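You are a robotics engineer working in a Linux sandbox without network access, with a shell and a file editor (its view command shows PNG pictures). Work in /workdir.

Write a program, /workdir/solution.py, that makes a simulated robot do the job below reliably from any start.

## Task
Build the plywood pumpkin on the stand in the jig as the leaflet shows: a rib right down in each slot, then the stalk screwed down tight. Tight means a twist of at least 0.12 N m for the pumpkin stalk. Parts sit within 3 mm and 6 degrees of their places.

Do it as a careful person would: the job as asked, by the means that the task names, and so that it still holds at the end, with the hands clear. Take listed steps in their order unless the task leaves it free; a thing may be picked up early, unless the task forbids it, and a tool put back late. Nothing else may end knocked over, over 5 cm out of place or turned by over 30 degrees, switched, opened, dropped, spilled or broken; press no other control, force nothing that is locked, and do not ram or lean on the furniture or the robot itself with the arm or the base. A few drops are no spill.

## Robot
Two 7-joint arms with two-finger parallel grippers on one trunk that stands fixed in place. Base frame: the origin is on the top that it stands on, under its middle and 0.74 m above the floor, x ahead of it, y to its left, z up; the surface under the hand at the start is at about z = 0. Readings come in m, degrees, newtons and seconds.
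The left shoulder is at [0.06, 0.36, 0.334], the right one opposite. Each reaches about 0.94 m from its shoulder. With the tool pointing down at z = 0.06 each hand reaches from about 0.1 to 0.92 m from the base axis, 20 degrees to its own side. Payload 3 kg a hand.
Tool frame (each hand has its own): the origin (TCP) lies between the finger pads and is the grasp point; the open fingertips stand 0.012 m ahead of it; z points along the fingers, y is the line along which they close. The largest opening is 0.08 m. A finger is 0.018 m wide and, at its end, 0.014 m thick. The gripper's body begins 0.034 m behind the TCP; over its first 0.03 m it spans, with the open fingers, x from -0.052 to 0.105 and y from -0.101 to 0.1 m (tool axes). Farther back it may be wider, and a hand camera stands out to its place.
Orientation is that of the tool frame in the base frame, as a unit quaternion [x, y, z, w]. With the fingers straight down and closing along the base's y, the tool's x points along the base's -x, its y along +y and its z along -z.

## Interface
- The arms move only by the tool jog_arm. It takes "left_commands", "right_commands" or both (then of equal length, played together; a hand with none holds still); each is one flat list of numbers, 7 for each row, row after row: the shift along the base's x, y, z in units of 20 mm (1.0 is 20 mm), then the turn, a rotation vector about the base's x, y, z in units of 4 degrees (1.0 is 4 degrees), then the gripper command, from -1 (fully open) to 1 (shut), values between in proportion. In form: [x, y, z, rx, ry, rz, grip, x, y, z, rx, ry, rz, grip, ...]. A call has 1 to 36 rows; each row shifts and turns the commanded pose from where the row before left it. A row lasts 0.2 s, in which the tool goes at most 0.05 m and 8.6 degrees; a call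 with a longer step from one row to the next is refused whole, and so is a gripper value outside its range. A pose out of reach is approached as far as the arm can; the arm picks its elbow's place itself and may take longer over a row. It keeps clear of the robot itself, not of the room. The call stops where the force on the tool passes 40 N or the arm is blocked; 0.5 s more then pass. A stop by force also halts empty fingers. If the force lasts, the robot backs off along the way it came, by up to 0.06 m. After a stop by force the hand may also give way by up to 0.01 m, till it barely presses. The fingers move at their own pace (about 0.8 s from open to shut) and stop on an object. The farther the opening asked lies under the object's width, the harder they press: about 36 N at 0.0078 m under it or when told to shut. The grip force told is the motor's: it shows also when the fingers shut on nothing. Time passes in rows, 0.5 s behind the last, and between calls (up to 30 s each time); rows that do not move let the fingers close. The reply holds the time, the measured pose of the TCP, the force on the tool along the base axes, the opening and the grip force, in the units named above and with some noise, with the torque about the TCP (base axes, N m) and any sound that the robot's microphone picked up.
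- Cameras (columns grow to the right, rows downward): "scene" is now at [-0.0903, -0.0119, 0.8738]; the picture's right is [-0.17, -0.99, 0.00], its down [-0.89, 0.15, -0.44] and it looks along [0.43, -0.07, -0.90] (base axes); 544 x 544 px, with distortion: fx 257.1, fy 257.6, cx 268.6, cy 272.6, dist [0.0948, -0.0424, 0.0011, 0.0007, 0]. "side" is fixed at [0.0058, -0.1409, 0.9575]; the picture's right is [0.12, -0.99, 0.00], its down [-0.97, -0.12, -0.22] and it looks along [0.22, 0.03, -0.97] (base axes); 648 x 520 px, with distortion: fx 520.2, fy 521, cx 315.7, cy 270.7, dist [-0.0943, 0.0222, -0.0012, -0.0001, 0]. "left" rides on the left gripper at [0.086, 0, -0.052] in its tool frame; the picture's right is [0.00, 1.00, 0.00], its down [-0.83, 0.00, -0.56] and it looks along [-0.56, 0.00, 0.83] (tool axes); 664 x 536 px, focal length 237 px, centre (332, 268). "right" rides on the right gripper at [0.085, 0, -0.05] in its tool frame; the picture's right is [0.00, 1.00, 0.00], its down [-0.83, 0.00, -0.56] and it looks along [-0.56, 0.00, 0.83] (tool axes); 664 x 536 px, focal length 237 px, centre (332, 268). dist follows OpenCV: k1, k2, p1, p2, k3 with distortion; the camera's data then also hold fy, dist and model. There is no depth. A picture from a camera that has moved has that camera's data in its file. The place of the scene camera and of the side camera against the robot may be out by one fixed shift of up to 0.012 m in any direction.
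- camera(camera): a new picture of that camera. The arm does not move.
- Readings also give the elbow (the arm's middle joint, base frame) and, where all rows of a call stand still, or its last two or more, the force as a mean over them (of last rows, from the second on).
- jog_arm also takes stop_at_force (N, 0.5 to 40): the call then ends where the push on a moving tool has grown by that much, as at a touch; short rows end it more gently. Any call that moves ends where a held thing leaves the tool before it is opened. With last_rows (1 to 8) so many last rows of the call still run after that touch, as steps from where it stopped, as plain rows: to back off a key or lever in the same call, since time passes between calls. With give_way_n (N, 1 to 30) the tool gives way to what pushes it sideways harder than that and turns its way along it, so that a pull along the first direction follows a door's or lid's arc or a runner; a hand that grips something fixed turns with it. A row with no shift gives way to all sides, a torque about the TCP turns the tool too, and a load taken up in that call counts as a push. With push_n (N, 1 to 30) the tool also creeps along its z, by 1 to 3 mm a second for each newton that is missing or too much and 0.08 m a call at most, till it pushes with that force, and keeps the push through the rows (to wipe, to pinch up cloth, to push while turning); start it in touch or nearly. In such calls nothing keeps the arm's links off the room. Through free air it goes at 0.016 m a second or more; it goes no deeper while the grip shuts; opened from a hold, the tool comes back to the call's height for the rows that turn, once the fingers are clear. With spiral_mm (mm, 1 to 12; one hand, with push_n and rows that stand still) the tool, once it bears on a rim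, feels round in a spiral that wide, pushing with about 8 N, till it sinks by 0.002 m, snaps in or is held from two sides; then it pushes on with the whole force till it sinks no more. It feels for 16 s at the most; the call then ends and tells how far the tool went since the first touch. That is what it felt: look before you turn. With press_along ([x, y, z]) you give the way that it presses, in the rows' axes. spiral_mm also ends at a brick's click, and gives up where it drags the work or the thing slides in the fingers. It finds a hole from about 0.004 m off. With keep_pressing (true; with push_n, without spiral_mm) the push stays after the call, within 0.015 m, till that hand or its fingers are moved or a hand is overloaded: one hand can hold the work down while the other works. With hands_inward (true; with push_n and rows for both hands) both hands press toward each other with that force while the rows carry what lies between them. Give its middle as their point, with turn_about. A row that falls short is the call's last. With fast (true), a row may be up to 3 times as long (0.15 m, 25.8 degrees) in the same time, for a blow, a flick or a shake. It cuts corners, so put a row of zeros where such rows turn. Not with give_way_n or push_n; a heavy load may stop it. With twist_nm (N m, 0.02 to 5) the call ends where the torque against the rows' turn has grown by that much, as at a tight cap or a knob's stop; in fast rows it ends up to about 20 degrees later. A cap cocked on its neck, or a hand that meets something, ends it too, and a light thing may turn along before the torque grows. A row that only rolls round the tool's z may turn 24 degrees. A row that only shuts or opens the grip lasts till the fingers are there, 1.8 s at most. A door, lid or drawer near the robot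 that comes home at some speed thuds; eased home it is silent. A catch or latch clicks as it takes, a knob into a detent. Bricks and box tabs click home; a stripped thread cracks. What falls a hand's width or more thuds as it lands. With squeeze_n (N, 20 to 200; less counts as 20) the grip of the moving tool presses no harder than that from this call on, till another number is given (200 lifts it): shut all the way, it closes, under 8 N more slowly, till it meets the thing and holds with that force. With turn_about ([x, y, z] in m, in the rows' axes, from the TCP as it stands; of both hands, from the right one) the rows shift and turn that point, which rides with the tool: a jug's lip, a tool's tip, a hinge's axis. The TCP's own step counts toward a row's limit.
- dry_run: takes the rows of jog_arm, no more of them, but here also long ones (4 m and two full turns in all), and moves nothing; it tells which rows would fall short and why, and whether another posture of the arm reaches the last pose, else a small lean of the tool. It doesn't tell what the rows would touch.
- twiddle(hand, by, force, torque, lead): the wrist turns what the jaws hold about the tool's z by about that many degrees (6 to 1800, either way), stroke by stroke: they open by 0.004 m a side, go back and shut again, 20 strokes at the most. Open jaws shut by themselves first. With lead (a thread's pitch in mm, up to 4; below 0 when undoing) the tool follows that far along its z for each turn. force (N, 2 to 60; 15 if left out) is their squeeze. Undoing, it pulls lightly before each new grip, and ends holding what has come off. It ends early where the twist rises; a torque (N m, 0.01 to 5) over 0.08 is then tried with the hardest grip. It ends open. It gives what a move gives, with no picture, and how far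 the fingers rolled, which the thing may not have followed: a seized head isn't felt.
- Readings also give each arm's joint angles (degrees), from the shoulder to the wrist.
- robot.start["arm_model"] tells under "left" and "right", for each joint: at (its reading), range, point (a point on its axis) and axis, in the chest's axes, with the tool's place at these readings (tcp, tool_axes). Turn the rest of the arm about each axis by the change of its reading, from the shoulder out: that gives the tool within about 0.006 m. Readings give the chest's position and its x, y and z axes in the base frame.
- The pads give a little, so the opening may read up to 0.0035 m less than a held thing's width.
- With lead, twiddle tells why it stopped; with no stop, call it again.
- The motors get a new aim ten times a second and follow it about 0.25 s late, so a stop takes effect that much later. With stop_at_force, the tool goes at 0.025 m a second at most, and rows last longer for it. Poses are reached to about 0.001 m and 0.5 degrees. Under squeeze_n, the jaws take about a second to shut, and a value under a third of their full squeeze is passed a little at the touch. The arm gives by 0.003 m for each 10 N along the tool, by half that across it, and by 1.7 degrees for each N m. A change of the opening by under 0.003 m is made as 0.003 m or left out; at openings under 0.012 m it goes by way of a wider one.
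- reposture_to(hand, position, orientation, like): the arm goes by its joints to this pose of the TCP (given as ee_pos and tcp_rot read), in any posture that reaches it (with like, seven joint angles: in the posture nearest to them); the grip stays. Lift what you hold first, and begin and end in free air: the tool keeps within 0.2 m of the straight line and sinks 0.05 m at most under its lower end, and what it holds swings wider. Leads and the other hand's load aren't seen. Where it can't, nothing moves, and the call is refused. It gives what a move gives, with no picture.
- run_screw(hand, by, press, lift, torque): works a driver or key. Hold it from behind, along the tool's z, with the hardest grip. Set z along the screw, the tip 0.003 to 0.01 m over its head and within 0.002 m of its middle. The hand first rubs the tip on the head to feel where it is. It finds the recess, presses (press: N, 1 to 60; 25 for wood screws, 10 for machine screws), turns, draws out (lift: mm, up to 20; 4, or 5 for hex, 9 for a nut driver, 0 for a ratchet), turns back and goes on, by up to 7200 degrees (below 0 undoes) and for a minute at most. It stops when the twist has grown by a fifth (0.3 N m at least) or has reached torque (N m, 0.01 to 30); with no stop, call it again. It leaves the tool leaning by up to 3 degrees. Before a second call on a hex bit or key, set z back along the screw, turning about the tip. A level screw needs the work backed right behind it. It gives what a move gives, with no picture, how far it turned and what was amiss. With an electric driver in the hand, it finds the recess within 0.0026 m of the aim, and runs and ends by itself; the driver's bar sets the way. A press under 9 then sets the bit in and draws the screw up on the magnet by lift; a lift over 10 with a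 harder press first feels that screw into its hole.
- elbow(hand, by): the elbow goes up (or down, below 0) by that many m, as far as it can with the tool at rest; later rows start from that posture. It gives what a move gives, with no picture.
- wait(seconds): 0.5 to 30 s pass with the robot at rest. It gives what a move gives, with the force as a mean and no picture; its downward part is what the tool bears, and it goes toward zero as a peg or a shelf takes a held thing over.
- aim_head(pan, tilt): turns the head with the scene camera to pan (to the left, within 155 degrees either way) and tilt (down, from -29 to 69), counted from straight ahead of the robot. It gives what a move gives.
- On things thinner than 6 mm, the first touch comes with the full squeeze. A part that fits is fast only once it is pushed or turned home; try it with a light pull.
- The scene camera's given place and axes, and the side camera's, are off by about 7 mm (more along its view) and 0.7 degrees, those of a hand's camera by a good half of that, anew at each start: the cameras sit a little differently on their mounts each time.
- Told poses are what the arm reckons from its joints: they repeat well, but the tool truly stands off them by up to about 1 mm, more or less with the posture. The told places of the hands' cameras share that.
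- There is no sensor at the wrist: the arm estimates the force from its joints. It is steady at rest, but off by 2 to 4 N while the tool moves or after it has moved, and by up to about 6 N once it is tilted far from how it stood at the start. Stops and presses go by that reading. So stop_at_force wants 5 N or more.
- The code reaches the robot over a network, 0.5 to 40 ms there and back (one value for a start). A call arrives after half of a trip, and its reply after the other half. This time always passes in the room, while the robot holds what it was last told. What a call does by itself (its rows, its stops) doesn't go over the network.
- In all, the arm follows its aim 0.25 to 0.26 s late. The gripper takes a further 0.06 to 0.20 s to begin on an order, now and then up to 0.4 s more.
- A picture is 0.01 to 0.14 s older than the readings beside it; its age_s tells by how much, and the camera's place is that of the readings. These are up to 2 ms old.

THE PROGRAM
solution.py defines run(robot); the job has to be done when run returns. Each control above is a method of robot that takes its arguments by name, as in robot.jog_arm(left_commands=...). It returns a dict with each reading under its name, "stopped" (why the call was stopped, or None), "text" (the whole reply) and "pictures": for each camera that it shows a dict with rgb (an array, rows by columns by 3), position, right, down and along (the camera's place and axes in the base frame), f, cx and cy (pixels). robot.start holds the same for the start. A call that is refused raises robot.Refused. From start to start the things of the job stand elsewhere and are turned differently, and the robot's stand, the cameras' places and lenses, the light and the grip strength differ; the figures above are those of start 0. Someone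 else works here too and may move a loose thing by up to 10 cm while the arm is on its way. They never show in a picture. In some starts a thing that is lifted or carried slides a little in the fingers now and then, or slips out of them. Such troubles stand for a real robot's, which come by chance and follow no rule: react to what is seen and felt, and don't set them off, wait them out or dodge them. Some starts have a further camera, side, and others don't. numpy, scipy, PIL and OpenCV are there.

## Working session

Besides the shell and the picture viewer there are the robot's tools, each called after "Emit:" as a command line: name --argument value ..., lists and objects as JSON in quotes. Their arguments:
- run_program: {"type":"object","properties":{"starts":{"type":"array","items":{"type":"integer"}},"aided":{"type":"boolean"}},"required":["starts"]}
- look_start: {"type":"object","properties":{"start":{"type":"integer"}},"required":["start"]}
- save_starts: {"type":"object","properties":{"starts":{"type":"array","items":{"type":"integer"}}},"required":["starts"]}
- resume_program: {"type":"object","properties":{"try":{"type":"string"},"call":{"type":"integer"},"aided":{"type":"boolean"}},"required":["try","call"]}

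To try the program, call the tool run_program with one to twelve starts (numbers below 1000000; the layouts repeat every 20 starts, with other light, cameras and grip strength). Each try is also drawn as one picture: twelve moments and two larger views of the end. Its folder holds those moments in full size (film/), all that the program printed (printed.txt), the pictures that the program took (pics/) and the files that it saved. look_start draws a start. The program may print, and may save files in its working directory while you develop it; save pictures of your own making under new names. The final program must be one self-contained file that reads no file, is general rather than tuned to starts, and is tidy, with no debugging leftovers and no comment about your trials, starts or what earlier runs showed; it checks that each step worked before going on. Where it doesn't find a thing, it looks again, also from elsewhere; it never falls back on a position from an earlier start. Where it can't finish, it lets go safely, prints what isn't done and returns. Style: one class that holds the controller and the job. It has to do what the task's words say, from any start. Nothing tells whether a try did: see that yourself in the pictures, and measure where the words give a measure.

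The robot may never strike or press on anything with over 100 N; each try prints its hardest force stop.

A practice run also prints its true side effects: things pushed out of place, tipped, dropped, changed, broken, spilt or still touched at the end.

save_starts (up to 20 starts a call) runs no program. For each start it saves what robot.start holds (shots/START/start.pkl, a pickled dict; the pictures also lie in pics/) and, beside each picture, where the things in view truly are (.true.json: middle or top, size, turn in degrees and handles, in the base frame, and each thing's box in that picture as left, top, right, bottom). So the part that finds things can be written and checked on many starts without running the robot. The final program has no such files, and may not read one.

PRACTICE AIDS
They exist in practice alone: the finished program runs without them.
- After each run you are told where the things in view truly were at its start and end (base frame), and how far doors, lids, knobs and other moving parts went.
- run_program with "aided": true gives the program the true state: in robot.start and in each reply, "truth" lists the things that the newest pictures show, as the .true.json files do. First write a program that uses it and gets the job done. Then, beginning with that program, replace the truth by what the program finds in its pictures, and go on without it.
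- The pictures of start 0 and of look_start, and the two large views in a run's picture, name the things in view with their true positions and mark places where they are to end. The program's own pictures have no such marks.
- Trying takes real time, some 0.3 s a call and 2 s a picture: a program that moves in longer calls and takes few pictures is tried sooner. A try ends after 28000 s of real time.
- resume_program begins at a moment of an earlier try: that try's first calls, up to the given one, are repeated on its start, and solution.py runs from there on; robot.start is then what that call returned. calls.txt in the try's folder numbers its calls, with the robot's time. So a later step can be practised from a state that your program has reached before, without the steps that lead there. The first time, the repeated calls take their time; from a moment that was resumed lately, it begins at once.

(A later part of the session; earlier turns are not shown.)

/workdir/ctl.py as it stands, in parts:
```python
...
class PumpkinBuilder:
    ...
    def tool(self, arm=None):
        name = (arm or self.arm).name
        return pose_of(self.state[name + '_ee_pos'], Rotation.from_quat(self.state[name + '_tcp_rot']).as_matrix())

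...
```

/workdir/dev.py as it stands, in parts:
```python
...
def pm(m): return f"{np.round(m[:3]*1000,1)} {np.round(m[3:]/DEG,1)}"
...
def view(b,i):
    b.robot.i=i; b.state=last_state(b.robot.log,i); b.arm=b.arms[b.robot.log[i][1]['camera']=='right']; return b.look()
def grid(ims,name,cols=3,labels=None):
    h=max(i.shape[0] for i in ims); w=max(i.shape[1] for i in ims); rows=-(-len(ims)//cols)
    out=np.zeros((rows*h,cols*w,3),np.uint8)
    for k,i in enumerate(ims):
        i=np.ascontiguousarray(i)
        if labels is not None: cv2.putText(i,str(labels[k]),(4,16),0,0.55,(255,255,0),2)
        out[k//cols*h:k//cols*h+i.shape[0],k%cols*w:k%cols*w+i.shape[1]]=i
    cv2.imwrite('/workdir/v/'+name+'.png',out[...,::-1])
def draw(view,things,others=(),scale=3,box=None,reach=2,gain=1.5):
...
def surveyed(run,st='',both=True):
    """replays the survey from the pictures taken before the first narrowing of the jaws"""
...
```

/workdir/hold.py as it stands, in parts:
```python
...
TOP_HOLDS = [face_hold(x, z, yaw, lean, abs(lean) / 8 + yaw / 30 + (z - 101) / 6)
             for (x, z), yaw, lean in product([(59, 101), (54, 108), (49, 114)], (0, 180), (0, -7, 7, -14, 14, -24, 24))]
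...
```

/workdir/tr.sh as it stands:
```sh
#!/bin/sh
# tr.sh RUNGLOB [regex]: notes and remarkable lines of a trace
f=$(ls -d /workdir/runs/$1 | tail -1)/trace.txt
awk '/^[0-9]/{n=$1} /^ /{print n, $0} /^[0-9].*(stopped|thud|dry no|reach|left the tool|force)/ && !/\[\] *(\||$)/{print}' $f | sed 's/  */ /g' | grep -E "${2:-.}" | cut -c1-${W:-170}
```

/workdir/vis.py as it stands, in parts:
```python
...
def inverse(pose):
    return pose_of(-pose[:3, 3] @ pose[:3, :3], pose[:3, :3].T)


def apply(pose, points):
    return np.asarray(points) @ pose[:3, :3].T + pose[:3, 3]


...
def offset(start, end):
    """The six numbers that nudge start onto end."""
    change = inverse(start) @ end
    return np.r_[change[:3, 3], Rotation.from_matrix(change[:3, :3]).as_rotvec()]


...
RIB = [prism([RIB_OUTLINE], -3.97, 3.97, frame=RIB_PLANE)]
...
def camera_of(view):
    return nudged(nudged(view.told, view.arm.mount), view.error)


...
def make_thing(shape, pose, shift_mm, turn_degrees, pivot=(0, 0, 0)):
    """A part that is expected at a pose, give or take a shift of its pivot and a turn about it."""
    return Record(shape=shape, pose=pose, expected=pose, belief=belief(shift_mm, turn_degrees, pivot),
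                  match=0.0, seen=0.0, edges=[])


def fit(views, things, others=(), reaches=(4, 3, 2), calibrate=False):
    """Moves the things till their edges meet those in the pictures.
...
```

```bash
cd /workdir; mkdir -p keep && cp vis.py kin.py hold.py ctl.py keep/; for s in 19 8; do echo == $s; W=170 ./tr.sh "016_start$s" | grep -vE "^[0-9]+ (held |stand|pre|grip|gap|check|carry 1|dry no|foot|turned|twil)|changed by as much"; grep -c "dry no" runs/016_start$s/trace.txt; done
```

```text
== 19
2 NOSWING [ 19. -21. -29. 133. -11. 66. -4.] [ 0. -15. 0. 65. 0. 130. 0.]
45 survey 10 [-3. -1.5 -1.8] [-0.2 -0.1 0.1] [ 364.3 -185.4 0. ] [-0. 0.1 0. ] [0.94, 0.96, 0.97, 0.94, 0.97, 0.95, 0.95] [ 135.8 -257.9 0.1] [ 0.1 -0.1 -20.2] ('[ 488.8 
71 survey [ 0.8 -0.3 -8.9] [-0.3 0.1 -0.3] [ 365.3 -185. -0. ] [-0. -0. -0.1] 0.93
75 plan right 19.9 hold [ 59. 0. 101.] [180. 0. 180.] 0.024 lean 0 [44.0, 11.5, 1.1, 132.8, -0.4, 35.9, -44.8]
95 plan right 14.3 hold [ 59. 0. 101.] [180. 0. 180.] 0.024 lean 0 [47.8, 5.7, 2.6, 141.4, -0.4, 33.0, -38.8]
117 plan right 22.2 hold [ 59. 0. 101.] [180. 0. 180.] 0.024 lean 0 [54.2, 0.5, 2.9, 148.5, 0.0, 31.4, -32.9]
130 SPIRAL gap -0.1
139 plan right 20.7 hold [ 59. 0. 101.] [180. 0. 180.] 0.024 lean 0 [-20.6, -10.8, 18.9, 161.4, 7.4, 29.2, 81.5]
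152 SPIRAL gap -0.3
161 plan left 15.1 hold [ 59. 0. 101.] [180. 0. 180.] 0.024 lean 0 [59.0, 65.6, 20.2, 42.6, -18.9, 73.7, -17.0]
181 plan left 20.2 hold [ 59. 0. 101.] [180. 0. 180.] 0.024 lean 0 [51.4, 61.9, 38.7, 57.3, -35.4, 71.2, -4.7]
221 stalk at [ 135.7 -257.7 -0.1] [ -0. -0. -17.7] 0.92
225 refused reposture_to it found no way there; nothing moved
229 plan left 19.4 hold [ 0. 0. 36.] [180. 32. 105.] 0.044 lean 32 [54.5, 32.3, 26.9, 122.6, 54.2, 14.3, -106.1]
230 stalk near ('[ 136.5 -257.2 0. ] [ -0. -0.1 -22.2]', 0.92)
262 put down [191.1 88.1 5.1] [ 9.6 7. 174.7] lean 20 4.8
278 stalk at [195.7 92.5 -0.5] [-0. -0. 4.] 0.91
303 plan right 3.6 hold [ 0. 0. 28.] [ 180. 0. -105.] 0.044 lean 0 [62.3, 16.1, 9.8, 142.3, -6.3, 22.1, 51.3]
304 stalk near ('[195.8 93.7 -0.5] [0. 0.1 4.7]', 0.89)
323 ON [ -0. 0.4 126.3]
327 twir t423.4 [ 365.1 -184.7 148.8] w0.0357 F[-0.6, 0.5, 1.4] ['hand', 'by', 'force', 'torque', 'lead'] ['fingers rolled: 1020.0', 'strokes: 7'] 
327 twiddle None [ -0.5 1.5 120.5] [-0.09, 0.0, -0.02]
328 twir t484.9 [ 365.8 -184.4 146.7] w0.0357 F[-0.8, 0.0, 0.3] ['hand', 'by', 'force', 'torque', 'lead'] ['fingers rolled: 900.0', 'strokes: 6'] 
328 twiddle None [ 0.3 2. 118.4] [0.01, -0.07, 0.05]
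329 twir t509.1 [ 365. -184.7 146.2] w0.0357 F[0.8, -0.7, -0.7] ['hand', 'by', 'force', 'torque', 'lead'] ['fingers rolled: 136.0', 'strokes: 3', 'stopped: the twist at t
329 twiddle the twist at the wrist rose to the torque asked for [ -2.2 1.7 117.9] [-0.1, 0.06, -0.08]
332 end stalk ('[ -0.7 0.3 117.6] [ 0.1 -0.1 6.2]', 0.7949469863571126)
12
== 8
44 survey 10 [-0.1 0.2 7. ] [-0.4 -0.1 0.3] [ 314.8 -135.3 0. ] [-0. 0. 0.1] [0.91, 0.96, 0.96, 0.94, 0.95, 0.94, 0.96] [ 67.2 -179.8 -0.4] [ 0. -0.1 -22.6] ('[ 446.1 -13
69 survey [ 2.1 1.6 -1. ] [-0.1 -0. 0.2] [ 314.8 -134.9 -0. ] [-0. -0. 0.1] 0.94
73 plan right 20.0 hold [ 59. 0. 101.] [180. 0. 180.] 0.024 lean 0 [49.7, 12.2, 2.9, 131.9, -1.0, 35.9, -36.7]
93 plan right 14.4 hold [ 59. 0. 101.] [180. 0. 180.] 0.024 lean 0 [53.6, 7.4, 5.1, 138.9, -1.4, 33.8, -30.2]
113 plan right 22.1 hold [ 59. 0. 101.] [180. 0. 180.] 0.024 lean 0 [56.6, 3.2, 9.1, 144.8, -1.2, 32.1, -23.5]
134 plan left 21.1 hold [ 59. 0. 101.] [180. 0. 180.] 0.024 lean 0 [52.7, 51.8, 19.2, 68.0, -17.5, 62.7, -17.0]
154 plan left 14.2 hold [ 59. 0. 101.] [180. 0. 180.] 0.024 lean 0 [54.6, 46.8, 20.9, 77.4, -17.5, 59.2, -11.5]
198 plan left 35.1 hold [ 49. 0. 114.] [180. 14. 180.] 0.024 lean 14 [39.3, 37.6, 37.6, 103.8, -30.2, 34.8, 1.7]
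211 SPIRAL gap 0.0
240 stalk at [ 67.1 -179.4 -0.2] [-0. 0. 29.9] 0.88
240 refused reposture_to it found no way there; nothing moved
240 refused reposture_to it found no way there; nothing moved
240 refused reposture_to it found no way there; nothing moved
240 refused reposture_to it found no way there; nothing moved
240 refused reposture_to it found no way there; nothing moved
240 refused reposture_to it found no way there; nothing moved
240 refused reposture_to it found no way there; nothing moved
240 refused reposture_to it found no way there; nothing moved
240 refused reposture_to it found no way there; nothing moved
240 refused reposture_to it found no way there; nothing moved
240 refused reposture_to it found no way there; nothing moved
240 refused reposture_to it found no way there; nothing moved
240 refused reposture_to it found no way there; nothing moved
252 refused reposture_to it found no way there; nothing moved
252 refused reposture_to it found no way there; nothing moved
252 refused reposture_to it found no way there; nothing moved
252 refused reposture_to it found no way there; nothing moved
252 refused reposture_to it found no way there; nothing moved
252 refused reposture_to it found no way there; nothing moved
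252 refused reposture_to it found no way there; nothing moved
252 refused reposture_to it found no way there; nothing moved
252 refused reposture_to it found no way there; nothing moved
259 refused reposture_to it found no way there; nothing moved
259 refused reposture_to it found no way there; nothing moved
259 refused reposture_to it found no way there; nothing moved
284 plan left 29.6 hold [ 0. 0. 30.] [180. 12. 135.] 0.044 lean 12 [41.6, 29.5, 40.5, 134.4, -25.7, 18.5, -39.0]
285 stalk near ('[ 66.9 -178.9 0.1] [-0.2 0. 31.1]', 0.89)
293 jogl t279.6 [ 68.9 -176.4 212.4] w0.0235 F[1.1, -1.0, -0.6] [] ['left hand out of reach, approached as far as the arm can: ro'] | stalk [2 1 9] z[0.182, 0.224] y42.0 
296 put down [160. -30. 0.] [ 0. 0. -129.6] lean 12 1.7
312 stalk at [160. -29.3 -0.5] [ 0. -0. -1.6] 0.9
316 plan left 2.4 hold [ 0. 0. 28.] [180. 0. -45.] 0.044 lean 0 [73.4, 8.1, 1.9, 155.5, -1.9, 16.4, -98.9]
317 stalk near ('[160.2 -29.2 0.1] [-0. -0.1 -0.7]', 0.88)
334 ON [ -0.2 -0.5 124.1]
338 twiddle None [ 0.3 -0.1 121.1] [0.19, 0.12, -0.05]
339 twiddle None [ 1.1 -0.7 118.3] [0.07, 0.33, -0.11]
340 twiddle the twist at the wrist rose to the torque asked for [ 0.9 -0.5 118.8] [0.2, 0.54, -0.07]
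343 end stalk ('[ 0.7 -0.3 118. ] [ 0.2 -0.1 -3.1]', 0.7758862901950306)
54
```

```bash
cd /workdir && for s in 1 2; do echo == $s; W=170 ./tr.sh "016_start$s" | grep -vE "^[0-9]+ (held |stand|pre|grip|gap|check|carry 1|dry no|foot|turned|twil|plan|survey)|changed by as much"; done; W=220 ./tr.sh 016_start1 'held \[|gap|BACK' | head -40
```

```text
== 1
88 BACKOFF
91 carry 2
223 stalk at [ 186.3 -117.4 -0.2] [ 0. -0. 6.2] 0.88
229 stalk near ('[ 186.8 -117.9 0. ] [-0. -0. 8.3]', 0.91)
234 jogl t286.6 [ 187.4 -118.2 63. ] w0.0 F[-0.6, 1.7, -0.9] ['stop_at_force'] ['row 7 : the held thing left the tool; the commanded pose is '] | stalk [ 0 0 42] z[0.0, 0
234 LOST stalk [ 0.187 -0.118 0.063]
247 stalk at [ 186.3 -117. -0.2] [-0. 0. 6.6] 0.87
252 stalk near ('[ 186.2 -117.2 0.1] [ 0. 0.1 11.4]', 0.86)
273 ON [ -0. -0.3 126.1]
277 twiddle None [ -0.7 0.4 121.6] [-0.02, -0.06, -0.09]
278 twiddle None [ -0.4 1.8 119.3] [0.01, 0.08, 0.01]
279 twiddle the twist at the wrist rose to the torque asked for [ -0.7 0.6 118.4] [0.05, 0.1, -0.09]
282 end stalk ('[ 0.3 0.6 118.5] [ -0.1 0.1 -13.9]', 0.8085761666398912)
== 2
110 SPIRAL gap -0.8
131 SPIRAL gap -0.8
174 SPIRAL gap -1.2
223 stalk at [ 175.5 -257.2 -0.3] [ 0. 0. 25.5] 0.89
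236 stalk near ('[ 175.4 -257.4 0.2] [-0. -0.1 28.5]', 0.89)
247 put down [160. -0. 0.] [ 0. 0. 110.8] lean 12 0.9
263 stalk at [159.7 -0.8 -0.5] [ 0. -0. -11.] 0.87
268 stalk near ('[159.9 -1.1 0.1] [-0.1 -0.1 -6.7]', 0.87)
287 ON [ 0.2 -0.3 124. ]
291 twiddle None [ 0. -0.8 121.9] [-0.21, 0.25, -0.02]
292 twiddle None [ 0.4 -0.3 119.4] [-0.14, 0.28, -0.08]
293 twiddle the twist at the wrist rose to the torque asked for [ 0.7 -0.4 118.7] [0.14, 0.08, 0.1]
296 end stalk ('[ 1.1 -0.5 117.6] [ 0.2 0. -9.3]', 0.8041275808697168)
85 held [([[-0.0, 0.1, 0.0], [-0.0, 0.0, 0.0]], 0.78, 0.92), ([[-0.6, 0.1, 0.2], [-0.2, -0.0, 0.3]], 0.77, 0.92)]
88 held [([[-0.0, 0.4, -0.0], [-0.0, 0.1, -0.0]], 0.67, 0.89), ([[-0.7, 0.4, -0.3], [0.0, 0.1, -0.1]], 0.68, 0.89)]
88 BACKOFF
91 held [([[-0.0, 0.2, -0.0], [-0.0, -0.0, -0.0]], 0.77, 0.92), ([[-0.2, 0.2, -0.2], [0.1, 0.0, -0.2]], 0.76, 0.92)]
94 held [([[-0.0, 0.3, -0.0], [-0.0, 0.1, -0.0]], 0.72, 0.89), ([[-0.1, 0.2, -0.3], [0.1, 0.1, -0.3]], 0.7, 0.89)]
95 gap 0.6 [[0.1, -0.4], [0.0, -0.7]]
111 held [([[0.0, 0.1, 0.0], [0.0, -0.0, 0.0]], 0.72, 0.92), ([[-0.6, -0.0, 0.6], [-0.4, -0.1, 0.6]], 0.77, 0.92)]
114 held [([[0.0, 0.4, 0.0], [0.0, 0.0, 0.0]], 0.72, 0.89), ([[-0.8, 0.4, 0.4], [-0.4, -0.1, 0.5]], 0.71, 0.67)]
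115 gap 0.3 [[0.1, -1.4], [0.0, -1.3]]
131 held [([[0.0, 0.4, 0.0], [0.0, -0.0, 0.0]], 0.76, 0.85), ([[0.0, 0.4, -0.0], [-0.0, -0.0, -0.0]], 0.77, 0.85)]
134 held [([[-0.0, -0.0, -0.0], [-0.0, 0.0, -0.0]], 0.7, 0.67), ([[-0.6, 0.0, 0.4], [-0.4, -0.1, 0.5]], 0.79, 0.78)]
135 gap -0.0 [[0.4, -0.6], [0.2, 0.0]]
152 held [([[-0.0, -0.0, 0.0], [-0.0, -0.0, 0.0]], 0.78, 0.62), ([[-0.6, -0.0, 0.8], [-0.6, -0.2, 0.8]], 0.81, 0.92)]
155 held [([[0.0, 0.0, 0.0], [0.0, 0.1, 0.0]], 0.68, 0.44), ([[-0.2, 0.0, 0.8], [-0.5, -0.0, 0.7]], 0.76, 0.89)]
156 gap 0.1 [[0.5, -0.2], [0.6, -0.3]]
173 held [([[-0.0, -0.3, 0.0], [-0.0, 0.0, 0.0]], 0.95, 0.92), ([[-0.5, -0.3, 0.2], [-0.2, 0.0, 0.3]], 0.94, 0.92)]
176 held [([[0.0, -0.2, 0.0], [0.0, 0.0, 0.0]], 0.94, 0.89), ([[0.0, -0.2, 0.0], [0.0, 0.0, 0.0]], 0.94, 0.89)]
177 gap -0.4 [[0.4, 0.8], [0.4, 0.2]]
193 held [([[-0.0, -0.1, 0.0], [-0.0, 0.0, 0.0]], 0.94, 0.92), ([[-0.4, -0.1, 0.1], [-0.2, 0.0, 0.2]], 0.93, 0.92)]
196 held [([[0.0, -0.0, 0.0], [0.0, 0.0, 0.0]], 0.93, 0.89), ([[0.6, -0.0, -0.1], [0.2, 0.0, -0.2]], 0.93, 0.89)]
197 gap -0.1 [[0.4, -0.2], [0.6, 0.3]]
```

```bash
cd /workdir && W=250 ./tr.sh 016_start1 'survey|pre|grip' | head -8; cat > t29.py <<'E'
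from dev import *
b,L=surveyed('016','start1')
ims=[]
for i in (85,88,155,173):
    v=view(b,i); T=v.tool@inverse(TOP_HOLDS[0].pose)
    r=make_thing(RIB,T,[1.5,.5,1.5],[.5,1,.5],[.059,0,.101]); fit([v],[r],[b.stand],reaches=(8,5,3,2,2))
    e=r.edges[0]; d=np.linalg.norm(apply(r.pose,e.points)-camera_of(v)[:3,3],axis=1)
    print(i,round(r.match,2),pm(offset(T,r.pose)),[ (lo,np.round(np.median(e.miss[(d>lo)&(d<lo+.03)]),2)) for lo in (0.04,0.07,0.1,0.13) if ((d>lo)&(d<lo+.03)).any()],v.f)
    ims.append(draw(v,[r],[b.stand],box=(280,200,385,445),scale=3.6))
grid(ims,'a',4)
E
python t29.py
```

```text
45 survey 10 [ 1.5 -1.3 -9.7] [-0.4 0. -0.6] [ 364.3 -134.9 0. ] [0. 0.1 0. ] [0.91, 0.95, 0.94, 0.94, 0.95, 0.95, 0.95] [ 186. -117.6 -0.1] [-0. -0.1 11.3] ('[ 517.5 -134.3 0.4] [-0. 0. 0.]', 0.93) [0.63, 0.49]
73 survey [-5.2 1.4 -7.4] [-0.3 -0.3 -0.2] [ 364.3 -135.2 -0. ] [-0. 0. -0.1] 0.86
78 pre [-1. -0.3 0. ] [0.1 0. 0.1] 0.71
83 grip [-0.2 -0. 0.5] [0. 0. 0.2] 0.82 0.92
104 pre [-1.2 0.1 0. ] [0.3 0. 0.3] 0.89
109 grip [ 0.1 -0.5 0.3] [-0.1 0.2 0.4] 0.77 0.92
124 pre [-0.8 -0.2 -0.1] [ 0.2 -0.1 0.3] 0.91
129 grip [ 0.1 -0.4 -0. ] [0.1 0. 0.4] 0.76 0.85
    survey 10 [ 1.5 -1.3 -9.7] [-0.4  0.  -0.6] [ 364.3 -134.9    0. ] [0.  0.1 0. ] [0.91, 0.94, 0.94, 0.93, 0.95, 0.95, 0.95] [ 186.  -117.6   -0. ] [ 0.  -0.1  7.3] ('[ 517.5 -134.3    0.4] [-0. -0.  0.]', 0.93) [0.63, 0.49]
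85 0.76 [-1.4  0.2  0.8] [0.2 0.4 0.1] [(0.04, -0.34), (0.07, -0.61), (0.1, -0.0), (0.13, 0.53)] 237.0
88 0.69 [-0.5  0.9 -0. ] [ 0.4  0.2 -0.3] [(0.04, -0.18), (0.07, -1.18), (0.1, 0.02), (0.13, 0.05)] 237.0
155 0.76 [-0.6  0.1  0.3] [-0.  -0.  -0.1] [(0.04, 0.29), (0.07, -0.44), (0.1, -0.09), (0.13, -0.08)] 237.0
173 0.95 [-1.3  0.2  1.5] [ 0.   0.5 -0.1] [(0.04, -0.01), (0.07, -0.0), (0.1, -0.06), (0.13, -0.02)] 237.0
```

View /workdir/v/a.png

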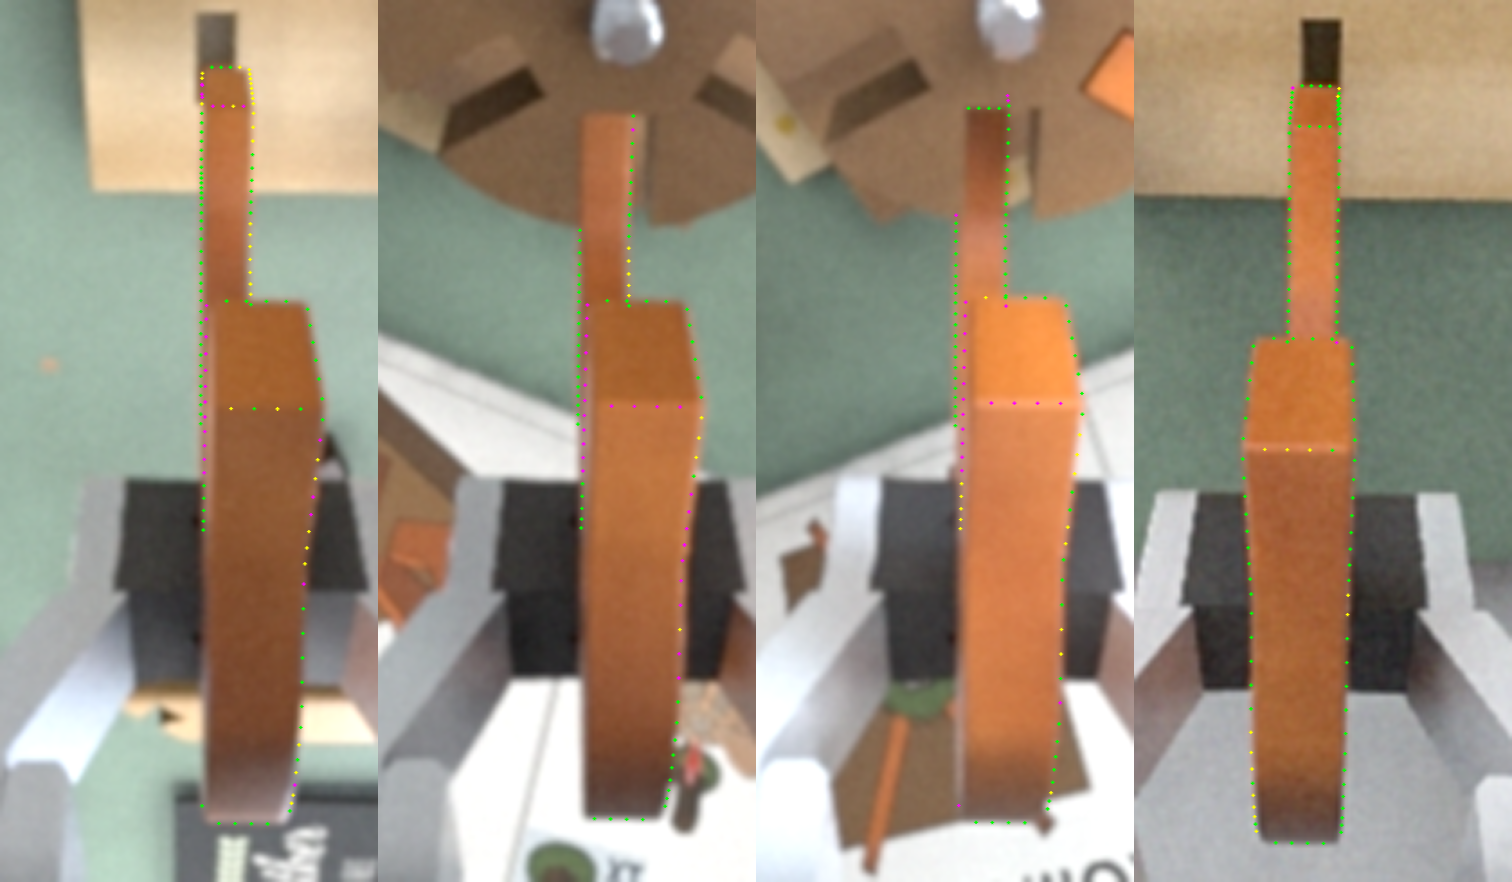

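```bash
cd /workdir && wc -l *.py && cat mk.sh
```

```text
    33 ba.py
   882 ctl.py
    71 dev.py
    28 ex1.py
    34 ex2.py
    43 ex3.py
    49 ex4.py
    84 ex5.py
    28 ex6.py
    18 ex7.py
    43 foot.py
    13 geo.py
   123 hold.py
    79 kin.py
    64 lib0.py
   571 old_ctl1.py
   618 old_ctl2.py
   594 old_vis2.py
    95 refine.py
    20 shapes.py
    13 show.py
  1880 solution.py
     5 t1.py
    14 t10.py
    40 t11.py
     5 t12.py
    24 t13.py
     5 t14.py
    18 t15.py
    14 t16.py
    14 t17.py
    32 t18.py
     9 t19.py
    11 t2.py
     5 t20.py
    16 t21.py
     6 t22.py
    15 t23.py
    10 t24.py
    14 t25.py
    19 t26.py
     4 t27.py
    11 t28.py
    10 t29.py
    15 t3.py
    14 t4.py
    15 t5.py
    16 t6.py
    25 t7.py
    12 t8.py
    13 t9.py
   753 vis.py
  6547 total
#!/bin/sh
# mk.sh dev [extra.py] | final
cd /workdir
if [ "$1" = final ]; then cat vis.py kin.py hold.py ctl.py | grep -v '# DEV$' > solution.py; else cat vis.py kin.py hold.py ctl.py $2 foot.py > solution.py; fi
python -c "import solution" && wc -l solution.py
```

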